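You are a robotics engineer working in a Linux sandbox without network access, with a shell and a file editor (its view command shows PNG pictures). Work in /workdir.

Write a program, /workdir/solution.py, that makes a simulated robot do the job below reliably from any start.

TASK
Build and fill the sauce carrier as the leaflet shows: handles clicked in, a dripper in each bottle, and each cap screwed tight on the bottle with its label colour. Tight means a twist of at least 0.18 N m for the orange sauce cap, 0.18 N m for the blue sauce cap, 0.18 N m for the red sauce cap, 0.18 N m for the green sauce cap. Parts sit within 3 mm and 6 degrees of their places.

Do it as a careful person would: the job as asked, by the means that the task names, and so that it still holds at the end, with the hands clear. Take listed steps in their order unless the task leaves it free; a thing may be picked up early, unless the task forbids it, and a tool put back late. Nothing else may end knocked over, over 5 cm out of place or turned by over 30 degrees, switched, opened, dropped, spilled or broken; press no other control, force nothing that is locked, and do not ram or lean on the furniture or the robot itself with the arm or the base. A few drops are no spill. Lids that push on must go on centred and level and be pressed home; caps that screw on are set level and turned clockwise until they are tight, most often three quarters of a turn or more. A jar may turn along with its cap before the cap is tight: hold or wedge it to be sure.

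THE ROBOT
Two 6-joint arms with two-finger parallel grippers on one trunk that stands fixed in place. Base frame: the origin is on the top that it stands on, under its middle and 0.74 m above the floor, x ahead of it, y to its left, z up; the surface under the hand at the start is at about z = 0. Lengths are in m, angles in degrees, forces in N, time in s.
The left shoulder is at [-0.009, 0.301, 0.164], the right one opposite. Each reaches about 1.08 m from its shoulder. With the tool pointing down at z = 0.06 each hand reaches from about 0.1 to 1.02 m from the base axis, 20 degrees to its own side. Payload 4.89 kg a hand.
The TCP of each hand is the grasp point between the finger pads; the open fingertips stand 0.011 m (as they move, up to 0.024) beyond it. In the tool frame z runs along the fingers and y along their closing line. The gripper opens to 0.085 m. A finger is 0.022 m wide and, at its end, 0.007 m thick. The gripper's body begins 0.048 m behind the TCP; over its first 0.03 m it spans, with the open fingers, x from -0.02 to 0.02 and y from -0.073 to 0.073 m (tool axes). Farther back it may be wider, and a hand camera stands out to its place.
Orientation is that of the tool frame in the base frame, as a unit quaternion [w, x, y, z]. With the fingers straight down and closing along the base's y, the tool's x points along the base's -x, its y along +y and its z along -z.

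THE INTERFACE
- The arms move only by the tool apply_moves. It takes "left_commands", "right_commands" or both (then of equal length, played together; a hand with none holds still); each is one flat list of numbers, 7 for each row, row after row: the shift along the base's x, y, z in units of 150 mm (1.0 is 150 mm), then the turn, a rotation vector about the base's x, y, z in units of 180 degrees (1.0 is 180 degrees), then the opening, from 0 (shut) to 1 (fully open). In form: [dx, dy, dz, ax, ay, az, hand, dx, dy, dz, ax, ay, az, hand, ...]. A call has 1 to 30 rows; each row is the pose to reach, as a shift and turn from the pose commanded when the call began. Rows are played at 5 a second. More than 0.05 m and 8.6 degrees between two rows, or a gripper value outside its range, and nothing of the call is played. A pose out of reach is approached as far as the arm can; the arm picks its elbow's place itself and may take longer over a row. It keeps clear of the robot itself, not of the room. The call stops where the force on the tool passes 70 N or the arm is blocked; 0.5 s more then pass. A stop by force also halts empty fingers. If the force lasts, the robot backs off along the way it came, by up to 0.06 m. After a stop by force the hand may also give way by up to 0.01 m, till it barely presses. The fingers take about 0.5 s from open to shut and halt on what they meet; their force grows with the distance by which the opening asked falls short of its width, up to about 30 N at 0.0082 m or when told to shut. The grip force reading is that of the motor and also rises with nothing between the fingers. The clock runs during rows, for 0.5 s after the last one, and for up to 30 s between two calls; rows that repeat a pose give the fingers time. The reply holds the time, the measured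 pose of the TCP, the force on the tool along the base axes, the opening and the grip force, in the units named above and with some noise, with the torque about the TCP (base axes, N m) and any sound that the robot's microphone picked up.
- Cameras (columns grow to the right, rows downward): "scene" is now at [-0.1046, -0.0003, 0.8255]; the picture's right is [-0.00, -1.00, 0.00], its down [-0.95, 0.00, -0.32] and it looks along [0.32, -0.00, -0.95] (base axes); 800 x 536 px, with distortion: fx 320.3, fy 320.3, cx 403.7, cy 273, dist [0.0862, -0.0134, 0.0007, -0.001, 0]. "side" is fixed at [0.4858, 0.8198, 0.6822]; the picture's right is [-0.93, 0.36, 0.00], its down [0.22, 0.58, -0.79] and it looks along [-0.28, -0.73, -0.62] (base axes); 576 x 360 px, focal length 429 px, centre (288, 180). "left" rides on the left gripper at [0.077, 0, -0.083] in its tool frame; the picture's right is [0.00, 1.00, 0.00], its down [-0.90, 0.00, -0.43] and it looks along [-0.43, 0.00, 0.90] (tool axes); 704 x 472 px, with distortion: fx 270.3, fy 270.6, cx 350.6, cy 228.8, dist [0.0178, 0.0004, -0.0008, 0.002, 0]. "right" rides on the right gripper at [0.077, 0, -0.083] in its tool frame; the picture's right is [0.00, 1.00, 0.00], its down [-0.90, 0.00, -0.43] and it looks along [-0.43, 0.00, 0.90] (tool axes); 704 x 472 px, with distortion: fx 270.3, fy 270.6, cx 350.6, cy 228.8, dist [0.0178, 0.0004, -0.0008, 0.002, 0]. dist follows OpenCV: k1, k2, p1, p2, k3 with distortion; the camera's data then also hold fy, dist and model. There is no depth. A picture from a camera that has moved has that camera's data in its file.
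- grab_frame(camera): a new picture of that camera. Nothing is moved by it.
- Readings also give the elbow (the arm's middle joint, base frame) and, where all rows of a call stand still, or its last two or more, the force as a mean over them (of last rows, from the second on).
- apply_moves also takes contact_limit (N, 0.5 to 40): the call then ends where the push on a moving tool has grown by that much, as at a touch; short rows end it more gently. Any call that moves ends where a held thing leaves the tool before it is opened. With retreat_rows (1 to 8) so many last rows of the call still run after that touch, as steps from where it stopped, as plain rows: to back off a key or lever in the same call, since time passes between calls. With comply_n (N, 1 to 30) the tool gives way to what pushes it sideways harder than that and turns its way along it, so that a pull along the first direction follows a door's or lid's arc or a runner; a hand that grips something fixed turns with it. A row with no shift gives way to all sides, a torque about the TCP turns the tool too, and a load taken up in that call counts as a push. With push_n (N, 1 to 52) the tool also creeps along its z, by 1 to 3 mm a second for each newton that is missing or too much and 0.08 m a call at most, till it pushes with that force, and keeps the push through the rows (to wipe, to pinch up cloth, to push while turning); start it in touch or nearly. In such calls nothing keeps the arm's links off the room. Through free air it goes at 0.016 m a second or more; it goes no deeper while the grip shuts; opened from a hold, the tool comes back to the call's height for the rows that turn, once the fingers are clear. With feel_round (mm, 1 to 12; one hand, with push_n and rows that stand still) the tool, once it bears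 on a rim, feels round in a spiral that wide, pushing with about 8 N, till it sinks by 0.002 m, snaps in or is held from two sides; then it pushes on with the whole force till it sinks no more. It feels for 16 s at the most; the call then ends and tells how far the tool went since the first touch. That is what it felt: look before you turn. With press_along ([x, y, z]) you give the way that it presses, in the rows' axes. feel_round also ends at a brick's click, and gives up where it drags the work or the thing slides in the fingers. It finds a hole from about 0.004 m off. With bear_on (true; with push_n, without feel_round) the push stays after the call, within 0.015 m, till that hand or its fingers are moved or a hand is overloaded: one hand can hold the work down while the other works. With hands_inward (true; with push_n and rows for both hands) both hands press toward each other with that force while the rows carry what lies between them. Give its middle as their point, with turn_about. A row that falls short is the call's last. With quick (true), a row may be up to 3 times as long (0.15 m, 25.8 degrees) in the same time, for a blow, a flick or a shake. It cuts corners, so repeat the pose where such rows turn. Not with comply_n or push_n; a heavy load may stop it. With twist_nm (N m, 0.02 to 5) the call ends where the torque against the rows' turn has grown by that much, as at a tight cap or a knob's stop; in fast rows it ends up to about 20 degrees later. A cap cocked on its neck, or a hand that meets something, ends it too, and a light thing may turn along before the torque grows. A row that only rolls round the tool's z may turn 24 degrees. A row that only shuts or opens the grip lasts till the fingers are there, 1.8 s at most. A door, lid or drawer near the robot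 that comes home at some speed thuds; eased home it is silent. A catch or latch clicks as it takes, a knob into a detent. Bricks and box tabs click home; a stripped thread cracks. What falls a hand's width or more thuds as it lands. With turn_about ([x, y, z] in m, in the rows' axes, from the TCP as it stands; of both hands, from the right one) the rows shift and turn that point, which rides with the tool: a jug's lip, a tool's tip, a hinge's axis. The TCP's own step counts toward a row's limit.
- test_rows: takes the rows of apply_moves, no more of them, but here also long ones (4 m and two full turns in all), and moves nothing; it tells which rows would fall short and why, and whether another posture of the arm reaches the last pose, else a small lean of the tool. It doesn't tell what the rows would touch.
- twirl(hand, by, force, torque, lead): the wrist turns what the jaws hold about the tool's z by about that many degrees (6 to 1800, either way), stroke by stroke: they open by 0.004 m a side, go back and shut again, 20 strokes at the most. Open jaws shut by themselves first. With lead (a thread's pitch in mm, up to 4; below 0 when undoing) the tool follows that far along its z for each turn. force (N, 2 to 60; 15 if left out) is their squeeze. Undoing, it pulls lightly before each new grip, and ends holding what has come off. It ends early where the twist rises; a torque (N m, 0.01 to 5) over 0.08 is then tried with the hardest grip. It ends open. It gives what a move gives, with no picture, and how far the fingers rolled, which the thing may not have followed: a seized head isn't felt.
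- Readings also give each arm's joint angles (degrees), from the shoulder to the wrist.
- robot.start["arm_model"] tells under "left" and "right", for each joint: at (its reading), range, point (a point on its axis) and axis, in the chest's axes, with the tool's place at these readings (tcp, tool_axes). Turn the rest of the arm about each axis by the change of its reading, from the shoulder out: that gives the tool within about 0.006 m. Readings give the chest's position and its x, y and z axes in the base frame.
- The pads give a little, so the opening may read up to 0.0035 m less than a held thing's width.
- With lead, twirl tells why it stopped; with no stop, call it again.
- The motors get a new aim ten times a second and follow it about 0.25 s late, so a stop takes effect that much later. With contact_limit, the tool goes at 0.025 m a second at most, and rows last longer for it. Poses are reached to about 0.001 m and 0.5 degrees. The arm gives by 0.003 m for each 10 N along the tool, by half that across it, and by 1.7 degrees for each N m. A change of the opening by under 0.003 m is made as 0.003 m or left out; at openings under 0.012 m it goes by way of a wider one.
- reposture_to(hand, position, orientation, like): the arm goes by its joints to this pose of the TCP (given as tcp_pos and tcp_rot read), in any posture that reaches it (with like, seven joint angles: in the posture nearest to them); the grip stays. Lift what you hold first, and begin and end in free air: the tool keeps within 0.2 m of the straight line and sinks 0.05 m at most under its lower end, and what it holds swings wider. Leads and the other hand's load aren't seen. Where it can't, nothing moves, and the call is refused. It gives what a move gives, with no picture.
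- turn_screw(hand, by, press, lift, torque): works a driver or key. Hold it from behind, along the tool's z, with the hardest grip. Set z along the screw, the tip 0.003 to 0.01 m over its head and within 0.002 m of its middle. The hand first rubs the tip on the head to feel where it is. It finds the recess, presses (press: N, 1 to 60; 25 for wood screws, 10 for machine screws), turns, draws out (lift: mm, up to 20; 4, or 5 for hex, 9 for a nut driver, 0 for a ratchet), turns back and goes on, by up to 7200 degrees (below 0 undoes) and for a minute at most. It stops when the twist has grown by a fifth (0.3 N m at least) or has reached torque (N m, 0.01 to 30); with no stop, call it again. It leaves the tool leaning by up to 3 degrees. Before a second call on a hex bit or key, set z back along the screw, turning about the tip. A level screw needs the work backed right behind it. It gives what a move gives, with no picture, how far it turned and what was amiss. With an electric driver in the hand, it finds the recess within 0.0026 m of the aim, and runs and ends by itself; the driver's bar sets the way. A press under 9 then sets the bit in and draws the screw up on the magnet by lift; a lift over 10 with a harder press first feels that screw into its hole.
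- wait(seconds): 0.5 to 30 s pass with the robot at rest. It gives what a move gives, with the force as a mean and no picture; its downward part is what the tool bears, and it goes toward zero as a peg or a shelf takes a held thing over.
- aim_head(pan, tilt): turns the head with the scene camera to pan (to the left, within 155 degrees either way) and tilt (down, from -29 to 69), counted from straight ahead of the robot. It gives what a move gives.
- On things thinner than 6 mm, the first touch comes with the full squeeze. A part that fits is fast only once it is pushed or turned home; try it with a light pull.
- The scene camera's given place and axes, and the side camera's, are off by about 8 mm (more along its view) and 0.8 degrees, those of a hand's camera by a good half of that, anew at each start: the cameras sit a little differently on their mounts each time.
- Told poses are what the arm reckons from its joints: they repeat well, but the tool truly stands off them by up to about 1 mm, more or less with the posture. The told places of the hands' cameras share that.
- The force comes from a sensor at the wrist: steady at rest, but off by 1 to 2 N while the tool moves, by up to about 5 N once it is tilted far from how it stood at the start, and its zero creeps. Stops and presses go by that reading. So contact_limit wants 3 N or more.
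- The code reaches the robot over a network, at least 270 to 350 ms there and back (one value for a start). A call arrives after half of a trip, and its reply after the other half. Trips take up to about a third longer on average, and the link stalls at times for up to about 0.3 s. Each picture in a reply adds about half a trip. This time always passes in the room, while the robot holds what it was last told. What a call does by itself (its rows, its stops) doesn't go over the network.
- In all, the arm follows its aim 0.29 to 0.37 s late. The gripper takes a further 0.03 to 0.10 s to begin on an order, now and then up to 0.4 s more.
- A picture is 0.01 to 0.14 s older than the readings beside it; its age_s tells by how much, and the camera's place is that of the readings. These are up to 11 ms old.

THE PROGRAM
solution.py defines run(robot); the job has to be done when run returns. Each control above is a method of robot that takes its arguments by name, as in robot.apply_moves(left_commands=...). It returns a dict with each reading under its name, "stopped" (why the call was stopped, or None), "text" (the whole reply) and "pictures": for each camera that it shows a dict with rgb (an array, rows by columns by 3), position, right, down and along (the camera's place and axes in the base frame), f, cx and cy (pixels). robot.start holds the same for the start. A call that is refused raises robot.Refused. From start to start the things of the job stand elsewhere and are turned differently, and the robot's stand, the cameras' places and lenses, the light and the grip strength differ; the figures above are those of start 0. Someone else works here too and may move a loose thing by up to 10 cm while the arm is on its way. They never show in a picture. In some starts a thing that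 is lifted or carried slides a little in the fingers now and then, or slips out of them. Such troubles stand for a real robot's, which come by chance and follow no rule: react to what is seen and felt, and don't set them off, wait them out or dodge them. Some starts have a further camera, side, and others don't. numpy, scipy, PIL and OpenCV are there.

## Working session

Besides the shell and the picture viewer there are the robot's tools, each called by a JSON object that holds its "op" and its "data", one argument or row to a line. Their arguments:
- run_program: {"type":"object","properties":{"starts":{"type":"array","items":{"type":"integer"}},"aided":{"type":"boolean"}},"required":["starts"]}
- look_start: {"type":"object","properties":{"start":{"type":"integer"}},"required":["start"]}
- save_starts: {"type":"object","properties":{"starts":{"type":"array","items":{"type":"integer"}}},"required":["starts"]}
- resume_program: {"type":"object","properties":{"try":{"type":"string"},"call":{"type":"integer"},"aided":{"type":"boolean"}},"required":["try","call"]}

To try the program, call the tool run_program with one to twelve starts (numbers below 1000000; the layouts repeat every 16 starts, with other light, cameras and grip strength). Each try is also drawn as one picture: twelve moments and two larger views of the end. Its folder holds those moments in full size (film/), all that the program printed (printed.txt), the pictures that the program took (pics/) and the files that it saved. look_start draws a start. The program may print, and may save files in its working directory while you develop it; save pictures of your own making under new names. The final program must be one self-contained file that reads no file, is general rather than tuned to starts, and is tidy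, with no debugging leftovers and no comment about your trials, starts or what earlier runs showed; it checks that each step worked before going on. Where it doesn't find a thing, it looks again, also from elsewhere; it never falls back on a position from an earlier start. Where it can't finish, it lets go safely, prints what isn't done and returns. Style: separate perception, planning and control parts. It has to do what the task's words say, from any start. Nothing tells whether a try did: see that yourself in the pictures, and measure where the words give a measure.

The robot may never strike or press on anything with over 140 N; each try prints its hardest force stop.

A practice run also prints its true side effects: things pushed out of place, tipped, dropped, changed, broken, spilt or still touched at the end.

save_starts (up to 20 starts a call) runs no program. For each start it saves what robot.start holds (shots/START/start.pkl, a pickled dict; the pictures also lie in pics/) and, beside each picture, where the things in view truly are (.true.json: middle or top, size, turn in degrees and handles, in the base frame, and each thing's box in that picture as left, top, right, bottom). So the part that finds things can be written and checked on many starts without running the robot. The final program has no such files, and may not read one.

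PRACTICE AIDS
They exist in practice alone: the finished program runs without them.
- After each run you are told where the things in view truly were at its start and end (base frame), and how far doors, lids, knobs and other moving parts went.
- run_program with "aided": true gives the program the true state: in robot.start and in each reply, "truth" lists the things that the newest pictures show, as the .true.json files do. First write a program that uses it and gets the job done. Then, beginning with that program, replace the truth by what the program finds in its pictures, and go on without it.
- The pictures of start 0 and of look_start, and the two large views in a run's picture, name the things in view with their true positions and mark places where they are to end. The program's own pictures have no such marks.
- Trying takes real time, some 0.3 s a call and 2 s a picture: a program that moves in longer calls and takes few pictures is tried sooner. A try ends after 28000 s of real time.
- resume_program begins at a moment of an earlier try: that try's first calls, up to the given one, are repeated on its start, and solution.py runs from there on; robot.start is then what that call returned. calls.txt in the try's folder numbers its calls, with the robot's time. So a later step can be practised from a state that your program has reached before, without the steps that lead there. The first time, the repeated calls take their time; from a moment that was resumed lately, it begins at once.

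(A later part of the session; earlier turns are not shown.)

View /workdir/pics/m0.png

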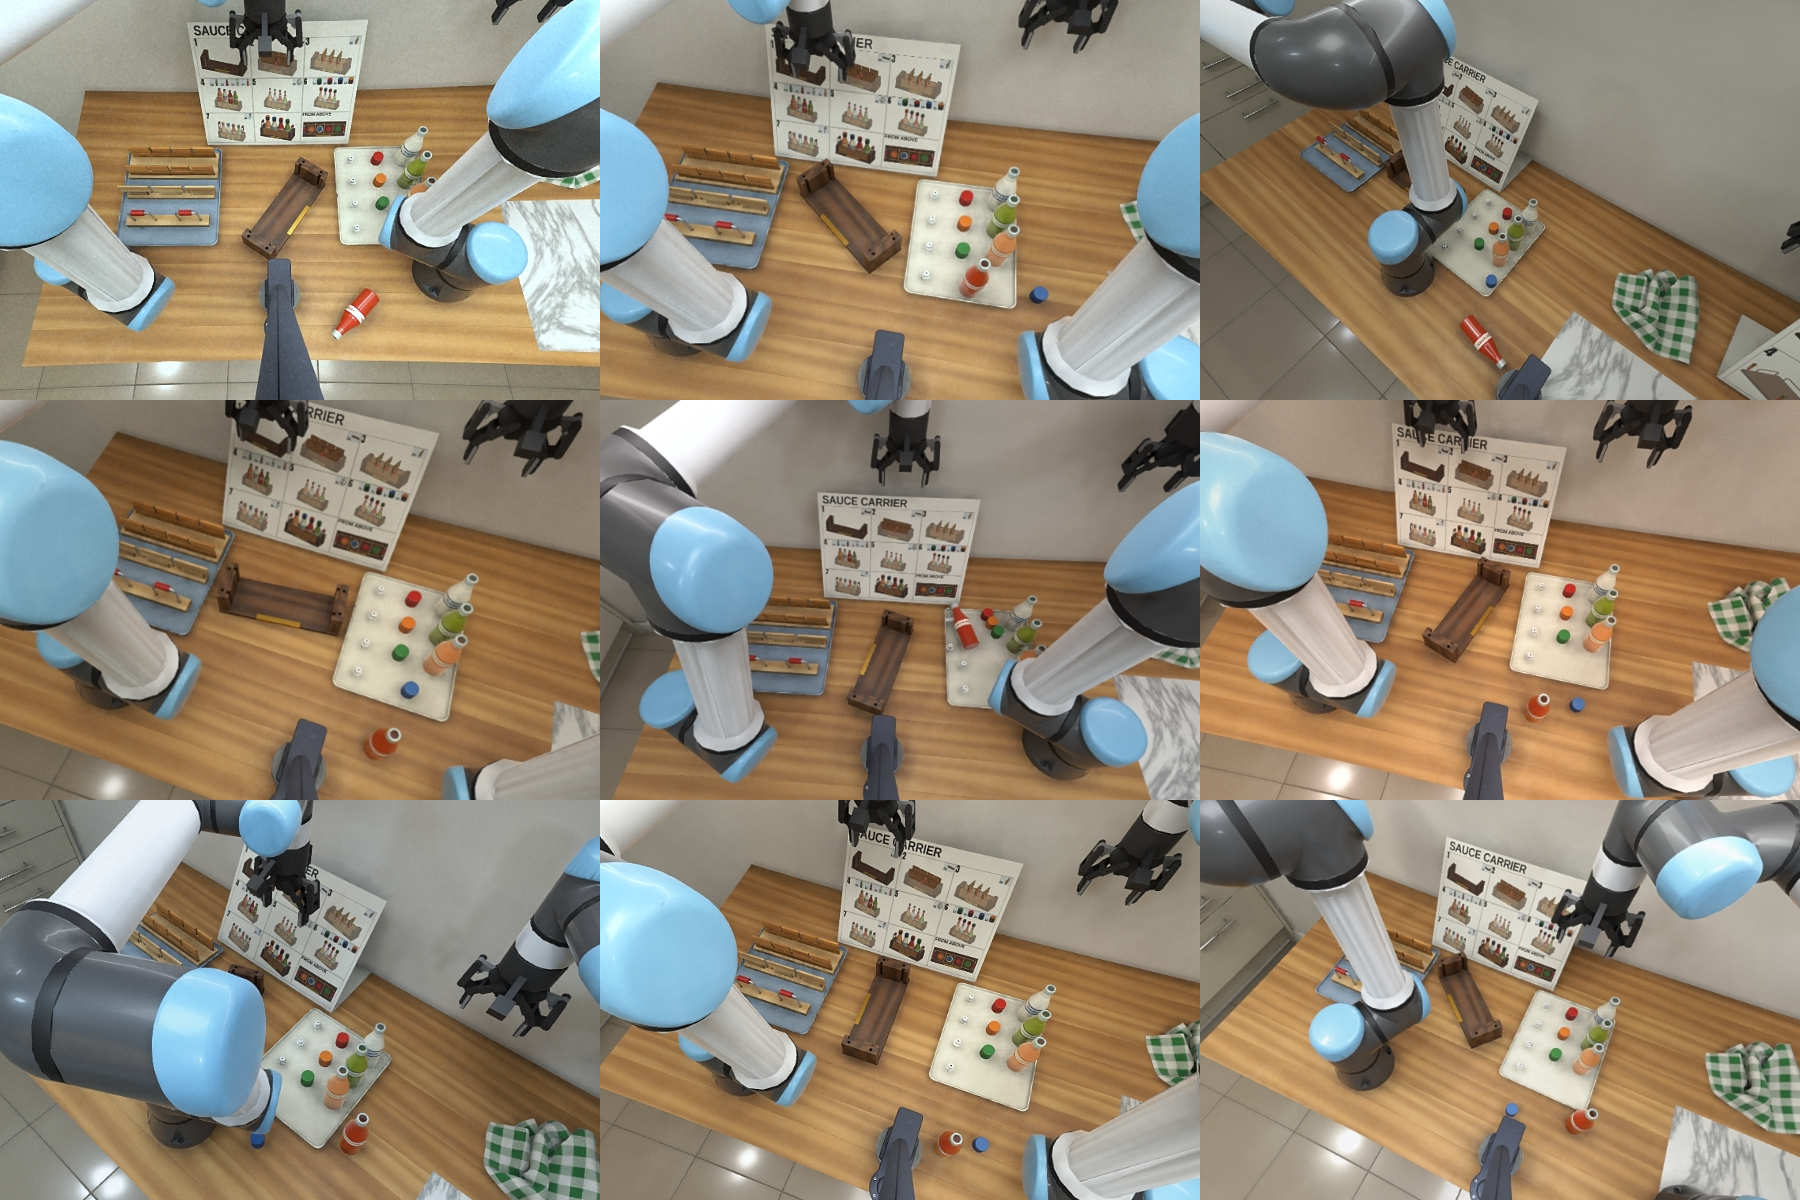

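View /workdir/pics/m1.png

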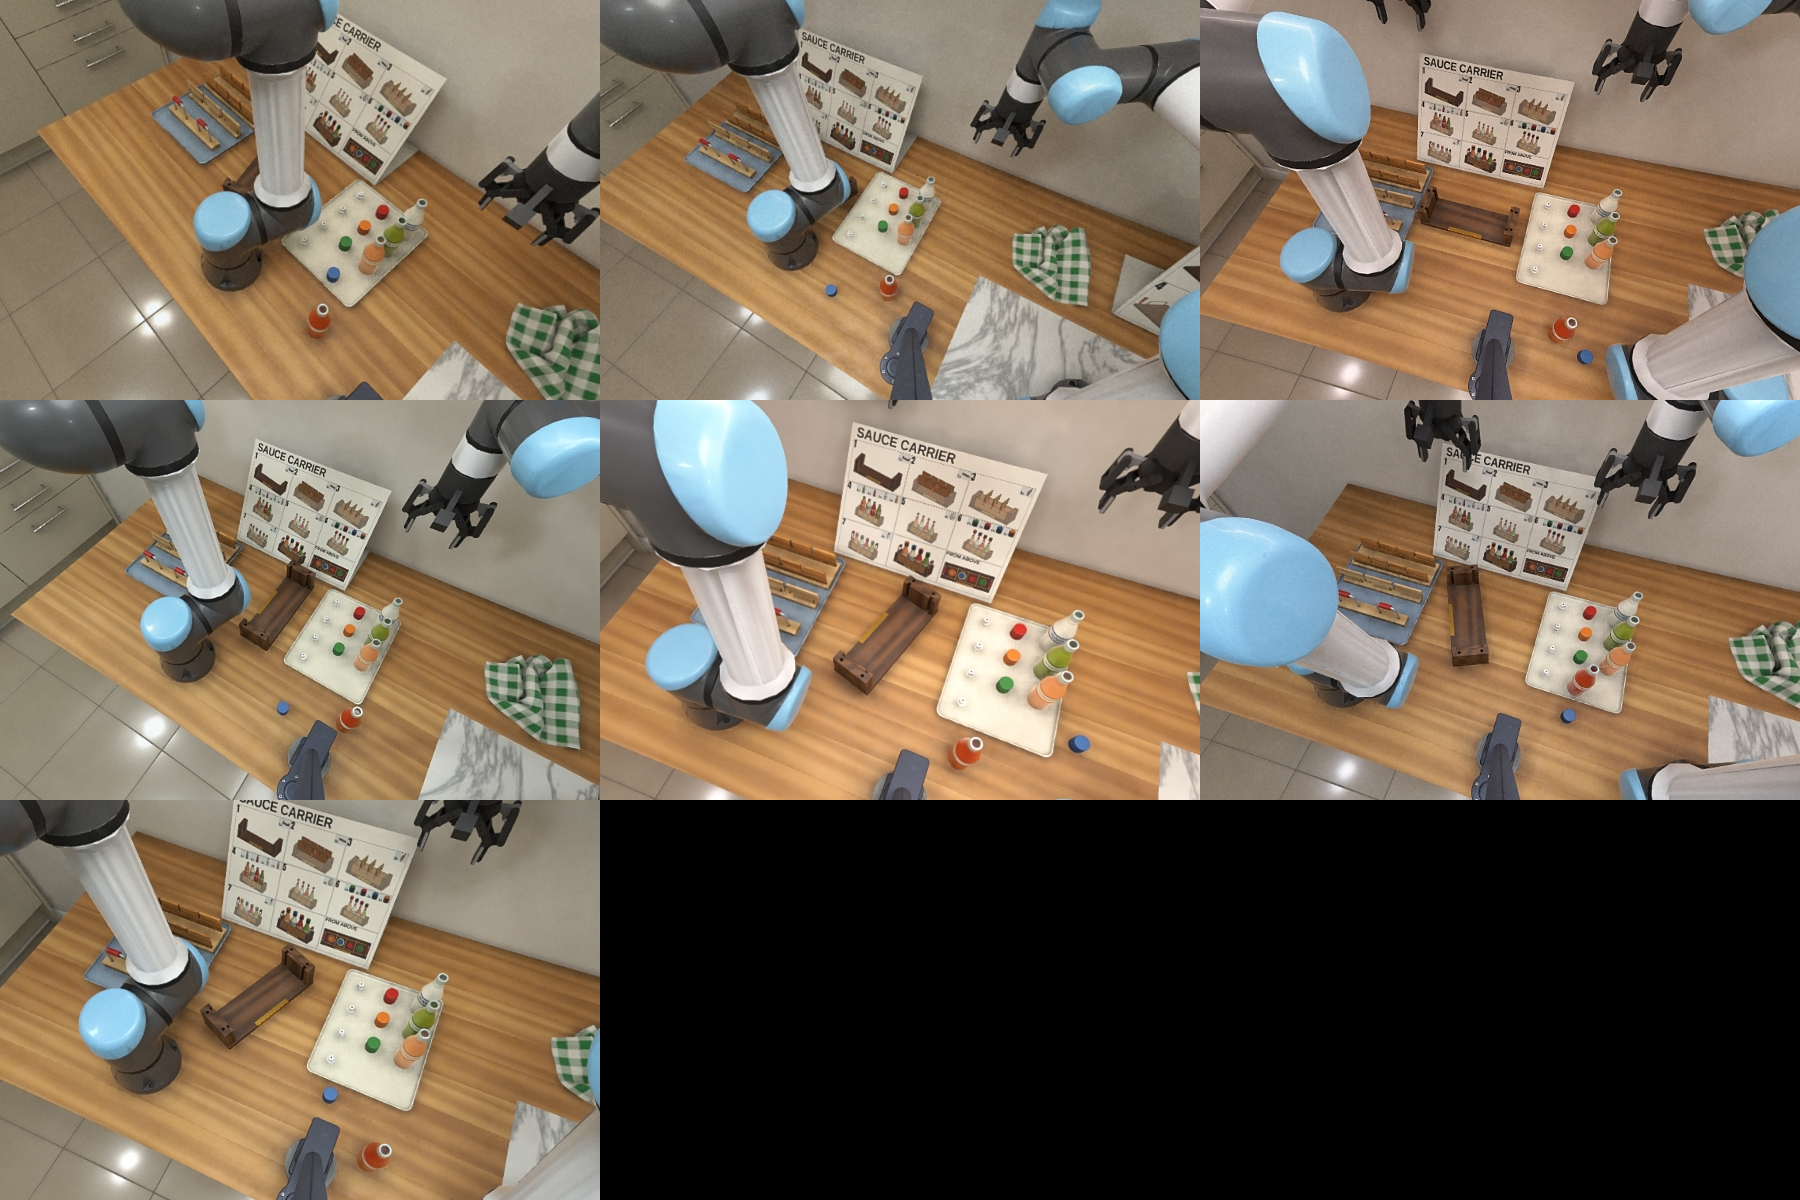

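```bash
cd /workdir; python3 -c "
import json,glob,pickle
for s in range(16):
    seen={}
    for f in glob.glob(f'shots/{s}/pics/*.true.json'):
        for t in json.load(open(f))['things']:
            seen[(t['name'],tuple(t['centre']))]=t
    o=[]
    sl=[k[1] for k in seen if 'slat' in k[0]]
    print(s,'slat',max(sl)[:2],end=' ')
    for k in sorted(seen):
        t=seen[k]
        if any(w in k[0] for w in ('base','hot','cap','ranch')) or not any(w in k[0] for w in ('slat','divider','handle','dripper','bottle')): print(t['name'].split()[0],t['centre'],t['yaw'],t['tilt'],end=' | ')
    print()
"; sed -n '/== start 4/,/== start 5/p' truth16.txt
```

```text
0 slat (0.406, 0.3) hot [-0.048, -0.181, 0.023] 44.0 90 | ranch [0.39, -0.36, 0.075] -90.0 0 | sauce [0.23, -0.019, 0.036] -34.0 0 | 
1 slat (0.455, 0.45) hot [0.218, -0.157, 0.075] -117.0 0 | ranch [0.44, -0.21, 0.075] -90.0 0 | sauce [0.343, 0.135, 0.036] -131.0 0 | 
2 slat (0.405, 0.9) hot [0.039, 0.13, 0.023] 169.0 90 | ranch [0.391, 0.239, 0.075] -90.0 0 | sauce [0.309, 0.59, 0.036] -91.0 0 | 
3 slat (0.455, 0.45) hot [0.091, -0.132, 0.071] 27.0 0 | ranch [0.44, -0.21, 0.075] -90.0 0 | sauce [0.332, 0.142, 0.036] -84.0 0 | 
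4 slat (0.406, 0.3) hot [0.369, -0.212, 0.027] 108.0 90 | ranch [0.39, -0.36, 0.075] -90.0 0 | sauce [0.237, 0.013, 0.036] 163.0 0 | 
5 slat (0.455, 0.45) hot [0.095, -0.091, 0.071] 65.0 0 | ranch [0.44, -0.21, 0.075] -90.0 0 | sauce [0.32, 0.119, 0.036] -20.0 0 | 
6 slat (0.454, 0.843) hot [0.243, 0.105, 0.071] -89.0 0 | ranch [0.44, 0.19, 0.075] -90.0 0 | sauce [0.304, 0.518, 0.036] -158.0 0 | 
7 slat (0.455, 0.45) hot [0.045, -0.095, 0.071] 179.0 0 | ranch [0.44, -0.21, 0.075] -90.0 0 | sauce [0.312, 0.162, 0.036] -180.0 0 | 
8 slat (0.455, 0.55) hot [0.149, -0.14, 0.071] -116.0 0 | ranch [0.44, -0.11, 0.075] -90.0 0 | sauce [0.348, 0.253, 0.036] -131.0 0 | 
9 slat (0.455, 0.85) hot [0.1, 0.165, 0.071] 31.0 0 | ranch [0.44, 0.19, 0.075] -90.0 0 | sauce [0.309, 0.582, 0.036] 18.0 0 | 
10 slat (0.405, 0.8) hot [0.079, 0.103, 0.071] -165.0 0 | ranch [0.39, 0.14, 0.075] -90.0 0 | sauce [0.333, 0.497, 0.036] -111.0 0 | 
11 slat (0.455, 0.45) hot [0.084, -0.145, 0.071] -16.0 0 | ranch [0.44, -0.21, 0.075] -90.0 0 | sauce [0.332, 0.155, 0.036] -91.0 0 | 
12 slat (0.455, 0.65) hot [0.126, -0.041, 0.071] 172.0 0 | ranch [0.44, -0.01, 0.075] -90.0 0 | sauce [0.331, 0.283, 0.036] 178.0 0 | 
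13 slat (0.455, 0.45) hot [0.12, -0.088, 0.071] 171.0 0 | ranch [0.44, -0.21, 0.075] -90.0 0 | sauce [0.316, 0.139, 0.036] 163.0 0 | 
14 slat (0.455, 0.45) hot [0.22, -0.143, 0.075] -131.0 0 | ranch [0.44, -0.21, 0.075] -90.0 0 | sauce [0.319, 0.186, 0.036] -156.0 0 | 
15 slat (0.455, 0.55) hot [0.06, -0.105, 0.071] -103.0 0 | ranch [0.44, -0.11, 0.075] -90.0 0 | sauce [0.306, 0.252, 0.036] -24.0 0 | 
== start 4 [0.5609, -0.0088, 0.3414] [0.5719, -0.5381, 0.3323] [-0.0001, -0.0001, 0.164] [5.2, 62.4] ['scene', 'right', 'left', 'side']
   comeback sauce bottle [0.25, -0.36, 0.075] [0.046, 0.046, 0.142] -90.0 0 
   divider [0.286, 0.212, 0.032] [0.08, 0.005, 0.056] -90.0 0 
   divider [0.286, 0.3, 0.032] [0.08, 0.005, 0.056] -90.0 0 
   divider [0.286, 0.388, 0.032] [0.08, 0.005, 0.056] -90.0 0 
   green tomato sauce bottle [0.32, -0.36, 0.075] [0.046, 0.046, 0.142] -90.0 0 
   hot pepper sauce bottle [0.369, -0.212, 0.027] [0.046, 0.046, 0.142] 108.0 90 
   notched side slat [0.348, 0.3, 0.032] [0.236, 0.006, 0.055] -90.0 0 
   notched side slat [0.406, 0.3, 0.032] [0.236, 0.006, 0.055] -90.0 0 
   ranch sauce bottle [0.39, -0.36, 0.075] [0.046, 0.046, 0.142] -90.0 0 
   sauce carrier base [0.237, 0.013, 0.036] [0.274, 0.096, 0.072] 163.0 0 
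   white dripper [0.18, -0.21, 0.015] [0.02, 0.02, 0.022] -90.0 0 
   white dripper [0.25, -0.21, 0.015] [0.02, 0.02, 0.022] -90.0 0 
   white dripper [0.301, -0.176, 0.015] [0.02, 0.02, 0.022] -125.0 0 
   white dripper [0.39, -0.179, 0.014] [0.02, 0.02, 0.022] 53.0 108 
   wire carrier handle [0.206, 0.241, 0.041] [0.015, 0.063, 0.074] 0.0 0 
   wire carrier handle [0.206, 0.36, 0.041] [0.015, 0.063, 0.074] 0.0 0 
== start 5 [0.5664, 0.226, 0.3014] [0.5417, -0.1496, 0.3462] [-0.0, 0.0001, 0.1639] [12.5, 65.5] ['scene', 'right', 'left', 'side']
```

{"op": "look_start", "data": {
  "start": 4
}}

```text
time_s: 0.0
left_tcp_pos: [0.5609, -0.0088, 0.3414]
left_tcp_rot: [-0.001, 0.0, 1.0, 0.0]
left_force: [0.0, 0.0, 0.0]
left_ft_torque: [0.0, 0.0, 0.0]
left_width: 0.0852
left_grip_force: 0.0
left_joint angles: [28.8, 21.3, 0.0, 65.2, 86.4, 90.0, 28.8]
left_elbow: [0.1918, 0.3392, 0.5599]
right_tcp_pos: [0.5719, -0.5381, 0.3323]
right_tcp_rot: [0.0, 0.0, 1.0, 0.0]
right_force: [0.0, 0.0, 0.0]
right_ft_torque: [0.0, 0.0, 0.0]
right_width: 0.0852
right_grip_force: 0.0
right_joint angles: [-27.8, 2.2, 0.0, 89.9, 92.0, 90.0, -27.8]
right_elbow: [0.0779, -0.4209, 0.5892]
chest position: [-0.0001, -0.0001, 0.164]
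chest axes: [[1.0, 0.0004, 0.0], [-0.0004, 1.0, 0.0], [0.0, 0.0, 1.0]]
head pan, tilt: [5.2, 62.4]
pictures: runs/002_start4/pics/000_scene.png, runs/002_start4/pics/000_right.png, runs/002_start4/pics/000_left.png, runs/002_start4/pics/000_side.png
```

```bash
cd /workdir; python3 -c "
from PIL import Image
W=Image.new('RGB',(1600,1200))
W.paste(Image.open('shots/4/pics/000_scene.png').crop((450,220,610,360)).resize((800,700),Image.BICUBIC),(0,0))
W.paste(Image.open('runs/002_start4/pics/000_side.png').resize((800,500),Image.BICUBIC),(800,0))
W.paste(Image.open('shots/13/pics/000_scene.png').crop((350,50,590,240)).resize((880,700),Image.BICUBIC),(720,500))
W.paste(Image.open('shots/4/pics/000_left.png'),(0,700))
W.save('pics/a.png')
"
```

```text
(no output)
```

View /workdir/pics/a.png

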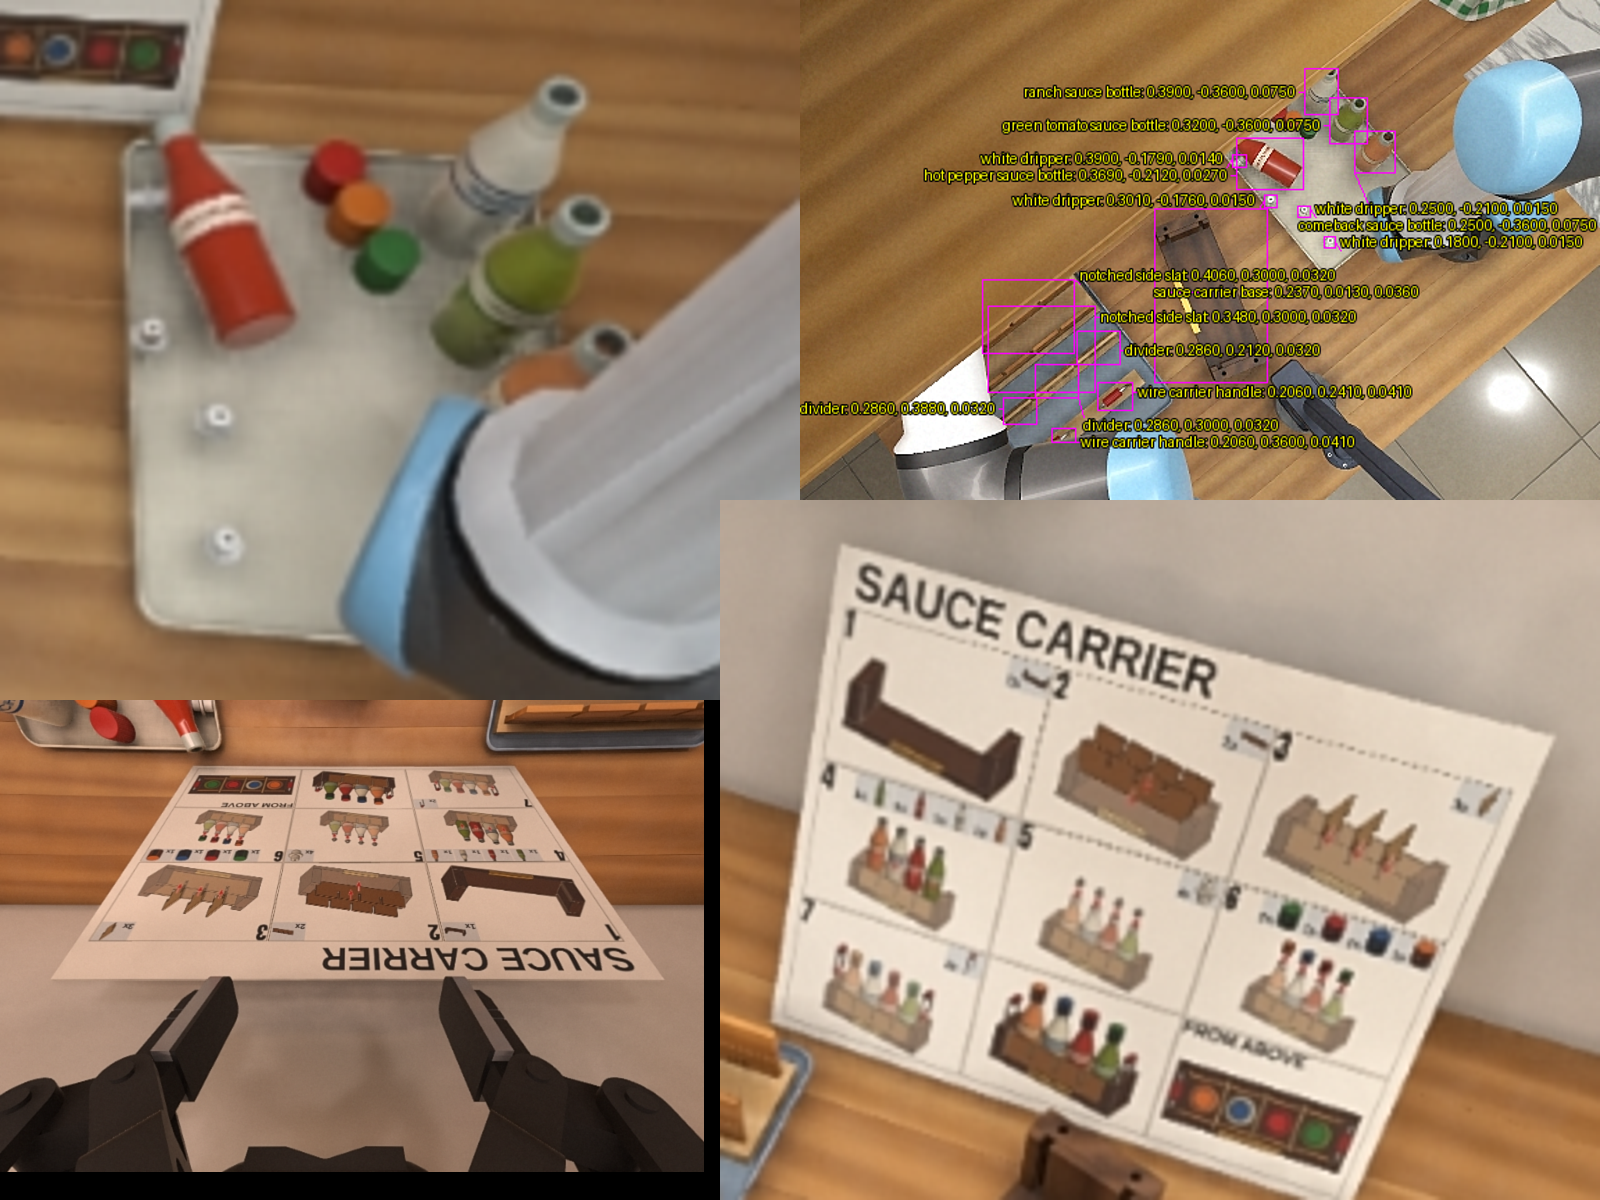

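```bash
cd /workdir; mkdir -p dev; cat > dev/mini.py <<'EOF'
import time
import numpy as np
from scipy.spatial.transform import Rotation as Rot

def down(yaw, tilt=0.0):
    """tool down, camera side (tool x) towards heading yaw; tilt>0 leans so that camera looks more straight down"""
    c, s = np.cos(np.radians(yaw)), np.sin(np.radians(yaw))
    R = np.array([[c, s, 0], [s, -c, 0], [0, 0, -1.0]])
    return R @ Rot.from_euler('y', tilt, degrees=True).as_matrix()

class Arm:
    def __init__(s, robot, side):
        s.r, s.side = robot, side
        s.sync(robot.start)
        s.g = robot.start[side + '_width'] / 0.085
        s.g = min(1.0, s.g)
    def sync(s, rep):
        s.p = np.array(rep[s.side + '_tcp_pos'])
        q = rep[s.side + '_tcp_rot']
        s.R = Rot.from_quat([q[1], q[2], q[3], q[0]]).as_matrix()
    def go(s, p=None, R=None, g=None, step=0.04, hold=0, **kw):
        p = s.p if p is None else np.array(p, float)
        R = s.R if R is None else R
        s.g = s.g if g is None else g
        while True:
            dp = p - s.p
            rv = Rot.from_matrix(R @ s.R.T).as_rotvec()
            n = int(max(1, np.ceil(np.linalg.norm(dp) / step), np.ceil(np.degrees(np.linalg.norm(rv)) / 8)))
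            m = min(n, 30 - hold)
            rows = []
            for i in list(range(1, m + 1)) + [m] * hold:
                rows += list(dp * i / n / 0.15) + list(rv * i / n / np.pi) + [s.g]
            t = time.time()
            rep = s.r.apply_moves(**{s.side + '_commands': [float(x) for x in rows]}, **kw)
            s.p = s.p + dp * m / n
            s.R = Rot.from_rotvec(rv * m / n).as_matrix() @ s.R
            print('GO', s.side, np.round(s.p, 4), 'real %.1f' % (time.time() - t), rep['stopped'], list(rep['pictures']))
            if rep['stopped'] or np.linalg.norm(s.p - rep[s.side + '_tcp_pos']) > 0.004:
                print(rep['text'])
                s.sync(rep)
                return rep
            if m == n:
                return rep
    def pic(s):
        t = time.time()
        rep = s.r.grab_frame(camera=s.side)
        print('PIC real %.1f' % (time.time() - t), rep['pictures'][s.side]['rgb'].shape)
        return rep
EOF
cat dev/mini.py > solution.py; cat >> solution.py <<'EOF'
def run(robot):
    L, R = Arm(robot, 'left'), Arm(robot, 'right')
    rep = L.go([0.36, 0.24, 0.33]); print(rep['text']); print(rep.keys())
    rep = L.go([0.33, 0.15, 0.22], down(180, -30)); rep = L.pic(); print(rep['text']); print(rep.keys())
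    L.go([0.40, 0.15, 0.17], down(180, -30)); L.pic()
    L.go([0.36, 0.14, 0.16], down(180, 15)); rep = L.pic(); print(rep['truth'])
    L.go([0.36, 0.14, 0.11], down(180, 0)); L.pic()
    L.go([0.335, 0.22, 0.11], down(270, 0)); L.pic()
    L.go([0.335, 0.29, 0.11], down(270, 0)); L.pic()
    L.go([0.36, 0.25, 0.11], down(180, 0)); L.pic()
    L.go([0.42, 0.45, 0.18], down(180, 0)); L.pic()
    L.go([0.46, 0.45, 0.10], down(180, 0)); L.pic()
    L.go([0.36, 0.45, 0.11], down(180, -20)); L.pic()
    L.go([0.30, 0.45, 0.11], down(180, 0)); L.pic()
    L.go([0.36, 0.36, 0.11], down(270, -15)); L.pic()
    L.go([0.28, 0.38, 0.11], down(270, -15)); L.pic()
    L.go([0.35, 0.6, 0.3], down(270, 0))
    R.go([0.40, -0.15, 0.24]); R.pic()
    R.go([0.33, -0.05, 0.24], down(90)); R.pic()
    R.go([0.33, -0.05, 0.06], down(90)); R.pic()
    R.go([0.33, -0.03, 0.05], down(90, -25)); R.pic()
    R.go([0.33, -0.10, 0.18], down(90, -25)); R.pic()
    R.go([0.37, -0.21, 0.18], down(90, 0)); R.pic()
    for pan, tilt in ((0, 20), (60, 30), (-60, 30), (130, 40), (-130, 40)):
        rep = robot.aim_head(pan=pan, tilt=tilt)
        print(list(rep['pictures']))
        robot.grab_frame(camera='scene')['pictures']['scene']['rgb']
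    print(robot.test_rows(right_commands=[-2.5, 0, 0, 0, 0, 0, 1, -2.5, 1.4, 0, 0, 0, 0, 1, 0, 6, 0, 0, 0, 0, 1]))
EOF
```

```text
(no output)
```

{"op": "run_program", "data": {
  "starts": [3],
  "aided": true
}}

```text
start 3: the program ran to its end; ended at 71 s after 51 calls; force stops 0; side effects: none; picture: runs/003_start3/film.png
truly, at the start (base frame, m): sauce carrier base middle [0.332, 0.142, 0.036], turned -84.0 degrees; notched side slat middle [0.455, 0.45, 0.032], turned -90.0 degrees; notched side slat middle [0.397, 0.45, 0.032], turned -90.0 degrees; divider middle [0.335, 0.538, 0.032], turned -90.0 degrees; divider middle [0.335, 0.45, 0.032], turned -90.0 degrees; divider middle [0.335, 0.362, 0.032], turned -90.0 degrees; comeback sauce bottle middle [0.3, -0.21, 0.075], turned -90.0 degrees; white dripper middle [0.44, -0.06, 0.015], turned -90.0 degrees; ranch sauce bottle middle [0.44, -0.21, 0.075], turned -90.0 degrees; white dripper middle [0.37, -0.06, 0.015], turned -90.0 degrees; hot pepper sauce bottle middle [0.091, -0.132, 0.071], turned 27.0 degrees; white dripper middle [0.3, -0.06, 0.015], turned -90.0 degrees; green tomato sauce bottle middle [0.37, -0.21, 0.075], turned -90.0 degrees; white dripper middle [0.23, -0.06, 0.015], turned -90.0 degrees; wire carrier handle middle [0.255, 0.51, 0.041], turned 0.0 degrees; wire carrier handle middle [0.255, 0.39, 0.041], turned 0.0 degrees
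truly, at the end (base frame, m): sauce carrier base middle [0.332, 0.142, 0.036], turned -84.0 degrees; notched side slat middle [0.455, 0.45, 0.032], turned -90.0 degrees; notched side slat middle [0.397, 0.45, 0.032], turned -90.0 degrees; divider middle [0.335, 0.538, 0.032], turned -90.0 degrees; divider middle [0.335, 0.45, 0.032], turned -90.0 degrees; divider middle [0.335, 0.362, 0.032], turned -90.0 degrees; comeback sauce bottle middle [0.3, -0.21, 0.075], turned -90.0 degrees; white dripper middle [0.44, -0.06, 0.015], turned -90.0 degrees; ranch sauce bottle middle [0.44, -0.21, 0.075], turned -90.0 degrees; white dripper middle [0.37, -0.06, 0.015], turned -90.0 degrees; hot pepper sauce bottle middle [0.091, -0.132, 0.071], turned 27.0 degrees; white dripper middle [0.3, -0.06, 0.015], turned -90.0 degrees; green tomato sauce bottle middle [0.37, -0.21, 0.075], turned -90.0 degrees; white dripper middle [0.23, -0.06, 0.015], turned -90.0 degrees; wire carrier handle middle [0.255, 0.51, 0.041], turned 0.0 degrees; wire carrier handle middle [0.255, 0.39, 0.041], turned 0.0 degrees
(row 2: the arm would meet the robot's body; short by 0.041 m and 0.0 degrees; no clear posture reaches the last pose from here)", 'truth': [{'name': 'sauce carrier base', 'centre': [0.332, 0.142, 0.036], 'size': [0.274, 0.096, 0.072], 'yaw': -84.0, 'tilt': 0, 'foot_top_z': [0.0, 0.072]}, {'name': 'notched side slat', 'centre': [0.455, 0.45, 0.032], 'size': [0.236, 0.006, 0.055], 'yaw': -90.0, 'tilt': 0, 'foot_top_z': [0.004, 0.059]}, {'name': 'notched side slat', 'centre': [0.397, 0.45, 0.032], 'size': [0.236, 0.006, 0.055], 'yaw': -90.0, 'tilt': 0, 'foot_top_z': [0.004, 0.059]}, {'name': 'divider', 'centre': [0.335, 0.538, 0.032], 'size': [0.08, 0.005, 0.056], 'yaw': -90.0, 'tilt':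 0, 'foot_top_z': [0.004, 0.06]}, {'name': 'divider', 'centre': [0.335, 0.45, 0.032], 'size': [0.08, 0.005, 0.056], 'yaw': -90.0, 'tilt': 0, 'foot_top_z': [0.004, 0.06]}, {'name': 'divider', 'centre': [0.335, 0.362, 0.032], 'size': [0.08, 0.005, 0.056], 'yaw': -90.0, 'tilt': 0, 'foot_top_z': [0.004, 0.06]}, {'name': 'comeback sauce bottle', 'centre': [0.3, -0.21, 0.075], 'size': [0.046, 0.046, 0.142], 'yaw': -90.0, 'tilt': 0, 'foot_top_z': [0.004, 0.146]}, {'name': 'white dripper', 'centre': [0.44, -0.06, 0.015], 'size': [0.02, 0.02, 0.022], 'yaw': -90.0, 'tilt': 0, 'foot_top_z': [0.004, 0.026]}, {'name': 'ranch sauce bottle', 'centre': [0.44, -0.21, 0.075], 'size': [0.046, 0.046, 0.142], 'yaw': -90.0, 'tilt': 0, 'foot_top_z': [0.004, 0.146]}, {'name': 'white dripper', 'centre': [0.37, -0.06, 0.015], 'size': [0.02, 0.02, 0.022], 'yaw': -90.0, 'tilt': 0, 'foot_top_z': [0.004, 0.026]}, {'name': 'hot pepper sauce bottle', 'centre': [0.091, -0.132, 0.071], 'size': [0.046, 0.046, 0.142], 'yaw': 27.0, 'tilt': 0, 'foot_top_z': [0.0, 0.142]}, {'name': 'white dripper', 'centre': [0.3, -0.06, 0.015], 'size': [0.02, 0.02, 0.022], 'yaw': -90.0, 'tilt': 0, 'foot_top_z': [0.004, 0.026]}, {'name': 'green tomato sauce bottle', 'centre': [0.37, -0.21, 0.075], 'size': [0.046, 0.046, 0.142], 'yaw': -90.0, 'tilt': 0, 'foot_top_z': [0.004, 0.146]}, {'name': 'white dripper', 'centre': [0.23, -0.06, 0.015], 'size': [0.02, 0.02, 0.022], 'yaw': -90.0, 'tilt': 0, 'foot_top_z': [0.004, 0.026]}, {'name': 'wire carrier handle', 'centre': [0.255, 0.51, 0.041], 'size': [0.015, 0.063, 0.074], 'yaw': 0.0, 'tilt': 0, 'foot_top_z': [0.004, 0.078]}, {'name': 'wire carrier handle', 'centre': [0.255, 0.39, 0.041], 'size': [0.015, 0.063, 0.074], 'yaw': 0.0, 'tilt': 0, 'foot_top_z': [0.004, 0.078]}], 'pictures':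 {}}
```

```bash
cd /workdir; ls runs/003_start3 runs/003_start3/pics | head -150 | tr '\n' ' '; cut -c1-900 runs/003_start3/printed.txt | head -120; head -5 runs/003_start3/calls.txt | cut -c1-300
```

```text
runs/003_start3: calls.txt film film.png pics printed.txt solution.py  runs/003_start3/pics: 000_left.json 000_left.png 000_right.json 000_right.png 000_scene.json 000_scene.png 000_side.json 000_side.png 003_left.json 003_left.png 006_left.json 006_left.png 008_left.json 008_left.png 010_left.json 010_left.png 013_left.json 013_left.png 015_left.json 015_left.png 018_left.json 018_left.png 020_left.json 020_left.png 022_left.json 022_left.png 025_left.json 025_left.png 027_left.json 027_left.png 030_left.json 030_left.png 032_left.json 032_left.png 036_right.json 036_right.png 039_right.json 039_right.png 041_right.json 041_right.png 043_right.json 043_right.png 046_right.json 046_right.png 048_right.json 048_right.png 051_scene.json 051_scene.png 053_scene.json 053_scene.png 055_scene.json 055_scene.png 057_scene.json 057_scene.png 059_scene.json 059_scene.png GO left [0.36 0.24 0.33] real 1.1 None []
time_s: 1.6
left_tcp_pos: [0.3598, 0.2399, 0.3298]
left_tcp_rot: [0.002, 0.0, 1.0, 0.0]
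left_force: [0.5, 0.3, 0.1]
left_ft_torque: [-0.03, 0.09, 0.0]
left_width: 0.0851
left_grip_force: 0.1
left_joint angles: [8.5, -23.5, 0.0, 110.9, 87.6, 90.0, 8.5]
left_elbow: [-0.1091, 0.4383, 0.5541]
right_tcp_pos: [0.5388, -0.154, 0.3237]
right_tcp_rot: [0.0, -0.001, 1.0, 0.0]
right_force: [0.3, 0.0, -0.1]
right_ft_torque: [-0.01, 0.05, 0.01]
right_width: 0.0851
right_grip_force: 0.1
right_joint angles: [14.9, 5.4, 0.0, 87.7, 93.1, 90.0, 14.8]
right_elbow: [0.097, -0.4028, 0.587]
left joints allow a turn about the tool's z of: [180.0, -160.0]
chest position: [0.0001, -0.0001, 0.1639]
chest axes: [[1.0, 0.0001, 0.0], [-0.0001, 1.0, 0.0], [0.0, 0.0, 1.0]]
head pan, tilt: [18.1, 65.4]
dict_keys(['stopped', 'text', 'time_s', 'left_tcp_pos', 'left_tcp_rot', 'left_force', 'left_ft_torque', 'left_width', 'left_grip_force', 'left_joint angles', 'left_elbow', 'right_tcp_pos', 'right_tcp_rot', 'right_force', 'right_ft_torque', 'right_width', 'right_grip_force', 'right_joint angles', 'right_elbow', "left joints allow a turn about the tool's z of", 'chest position', 'chest axes', 'head pan, tilt', 'truth', 'pictures'])
GO left [0.33 0.15 0.22] real 1.2 None []
PIC real 0.8 (472, 704, 3)
taken
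dict_keys(['stopped', 'text', 'taken', 'truth', 'pictures'])
GO left [0.4  0.15 0.17] real 1.0 None []
PIC real 0.9 (472, 704, 3)
GO left [0.36 0.14 0.16] real 1.3 None []
PIC real 0.7 (472, 704, 3)
[{'name': 'sauce carrier base', 'centre': [0.332, 0.142, 0.036], 'size': [0.274, 0.096, 0.072], 'yaw': -84.0, 'tilt': 0, 'foot_top_z': [0.0, 0.072]}, {'name': 'notched side slat', 'centre': [0.455, 0.45, 0.032], 'size': [0.236, 0.006, 0.055], 'yaw': -90.0, 'tilt': 0, 'foot_top_z': [0.004, 0.059]}, {'name': 'notched side slat', 'centre': [0.397, 0.45, 0.032], 'size': [0.236, 0.006, 0.055], 'yaw': -90.0, 'tilt': 0, 'foot_top_z': [0.004, 0.059]}, {'name': 'divider', 'centre': [0.335, 0.538, 0.032], 'size': [0.08, 0.005, 0.056], 'yaw': -90.0, 'tilt': 0, 'foot_top_z': [0.004, 0.06]}, {'name': 'divider', 'centre': [0.335, 0.45, 0.032], 'size': [0.08, 0.005, 0.056], 'yaw': -90.0, 'tilt': 0, 'foot_top_z': [0.004, 0.06]}, {'name': 'divider', 'centre': [0.335, 0.362, 0.032], 'size': [0.08, 0.005, 0.056], 'yaw': -90.0, 'tilt': 0, 'foot_top_z': [0.004, 0.06]}, {'name': 'comeback sauce bottle', 'cent
GO left [0.36 0.14 0.11] real 0.8 None []
PIC real 0.7 (472, 704, 3)
GO left [0.335 0.22  0.11 ] real 2.1 None []
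PIC real 0.9 (472, 704, 3)
GO left [0.335 0.29  0.11 ] real 0.9 None []
PIC real 0.8 (472, 704, 3)
GO left [0.36 0.25 0.11] real 2.0 None []
PIC real 0.9 (472, 704, 3)
GO left [0.42 0.45 0.18] real 1.3 None []
PIC real 0.7 (472, 704, 3)
GO left [0.46 0.45 0.1 ] real 1.1 None []
PIC real 0.7 (472, 704, 3)
GO left [0.36 0.45 0.11] real 1.1 None []
PIC real 0.7 (472, 704, 3)
GO left [0.3  0.45 0.11] real 0.9 None []
PIC real 0.7 (472, 704, 3)
GO left [0.36 0.36 0.11] real 1.9 None []
PIC real 1.2 (472, 704, 3)
GO left [0.28 0.38 0.11] real 1.1 None []
PIC real 0.8 (472, 704, 3)
GO left [0.35 0.6  0.3 ] real 1.8 None []
GO right [ 0.4  -0.15  0.24] real 1.3 None []
PIC real 0.7 (472, 704, 3)
GO right [ 0.33 -0.05  0.24] real 2.0 None []
PIC real 0.9 (472, 704, 3)
GO right [ 0.33 -0.05  0.06] real 1.5 None []
PIC real 0.8 (472, 704, 3)
GO right [ 0.33 -0.03  0.05] real 1.4 None []
PIC real 0.9 (472, 704, 3)
GO right [ 0.33 -0.1   0.18] real 1.4 None []
PIC real 0.8 (472, 704, 3)
GO right [ 0.37 -0.21  0.18] real 1.0 None []
PIC real 0.7 (472, 704, 3)
[]
[]
[]
[]
[]
{'stopped': None, 'text': "right hand would fall short: row 2, 3 (row 2: the arm would meet the robot's body; short by 0.041 m and 0.0 degrees; no clear posture reaches the last pose from here)", 'right hand would fall short': "row 2, 3 (row 2: the arm would meet the robot's body; short by 0.041 m and 0.0 degrees; no clear posture reaches the last pose from here)", 'truth': [{'name': 'sauce carrier base', 'centre': [0.332, 0.142, 0.036], 'size': [0.274, 0.096, 0.072], 'yaw': -84.0, 'tilt': 0, 'foot_top_z': [0.0, 0.072]}, {'name': 'notched side slat', 'centre': [0.455, 0.45, 0.032], 'size': [0.236, 0.006, 0.055], 'yaw': -90.0, 'tilt': 0, 'foot_top_z': [0.004, 0.059]}, {'name': 'notched side slat', 'centre': [0.397,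 0.45, 0.032], 'size': [0.236, 0.006, 0.055], 'yaw': -90.0, 'tilt': 0, 'foot_top_z': [0.004, 0.059]}, {'name': 'divider', 'centre': [0.335, 0.538, 0.032], 'size': [0.08, 0.005, 
1 1.6 s apply_moves
2 3.4 s apply_moves
3 3.8 s grab_frame
4 5.5 s apply_moves
5 5.8 s grab_frame
```

View /workdir/runs/003_start3/film.png

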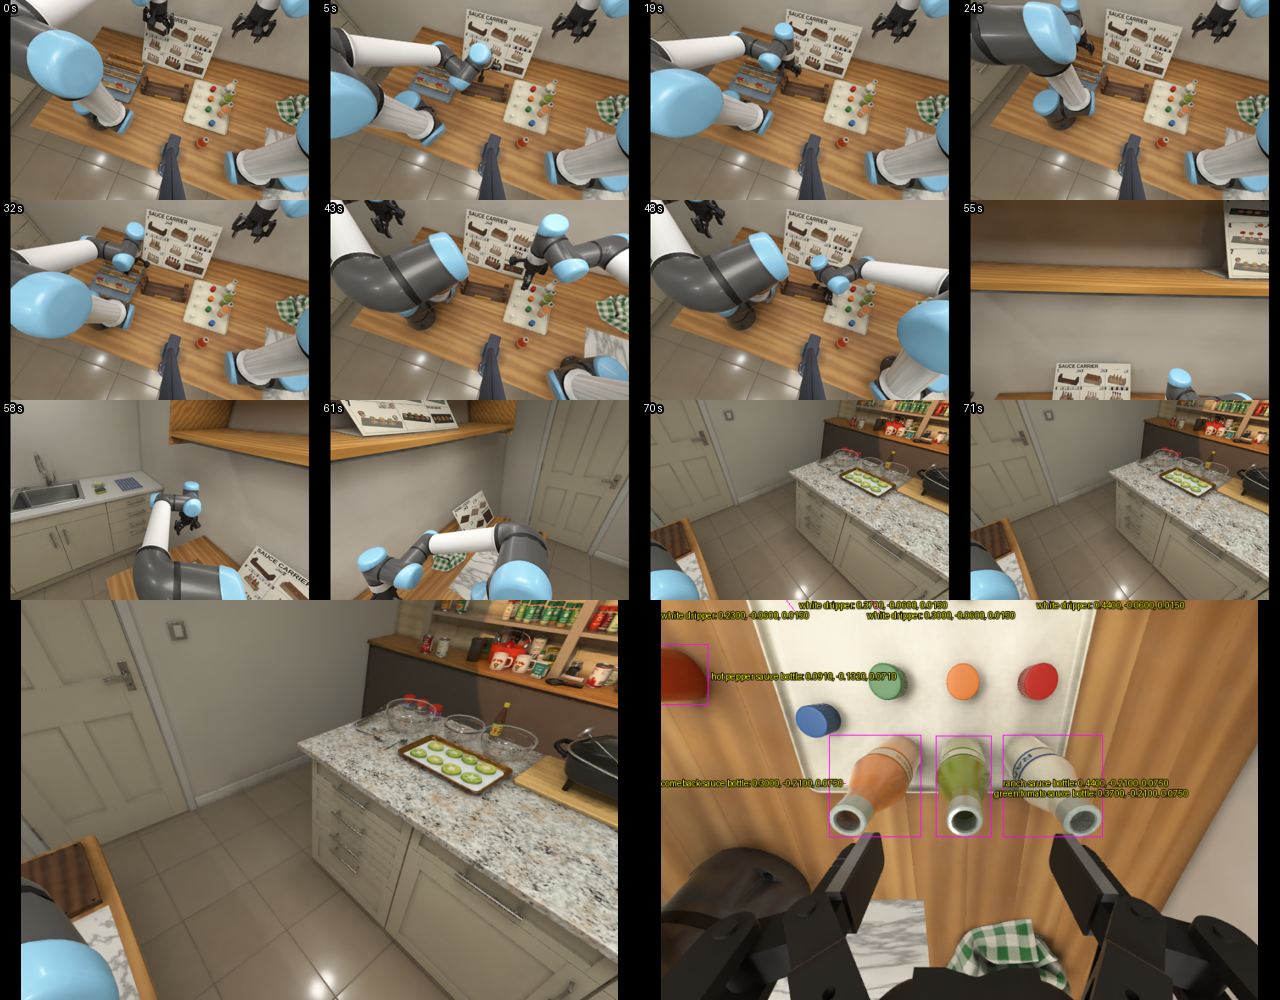

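```bash
cd /workdir; cat > dev/mont.py <<'EOF'
import sys
from PIL import Image, ImageDraw
# usage: mont.py out cols scale dir files...   (file may have :l,t,r,b crop)
out, cols, sc, d = sys.argv[1], int(sys.argv[2]), float(sys.argv[3]), sys.argv[4]
ims=[]
for f in sys.argv[5:]:
    crop=None
    if ':' in f:
        f,c=f.split(':'); crop=tuple(int(x) for x in c.split(','))
    im=Image.open(f'{d}/{f}' + ('' if f.endswith('g') and '.' in f else '.png')).convert('RGB')
    if crop: im=im.crop(crop)
    im=im.resize((int(im.width*sc),int(im.height*sc)),Image.BICUBIC if sc>=1 else Image.LANCZOS)
    ImageDraw.Draw(im).text((3,3),f,fill=(255,255,0))
    ims.append(im)
w=max(i.width for i in ims); h=max(i.height for i in ims)
W=Image.new('RGB',(w*cols,h*((len(ims)+cols-1)//cols)))
for i,im in enumerate(ims): W.paste(im,((i%cols)*w,(i//cols)*h))
W.save('/workdir/pics/'+out+'.png')
EOF
python3 dev/mont.py a 2 1.2 runs/003_start3/pics 006_left 010_left 013_left 015_left; python3 dev/mont.py b 2 1.2 runs/003_start3/pics 020_left 022_left 025_left 027_left;  python3 dev/mont.py c 2 1.2 runs/003_start3/pics 030_left 032_left 041_right 043_right
```

```text
(no output)
```

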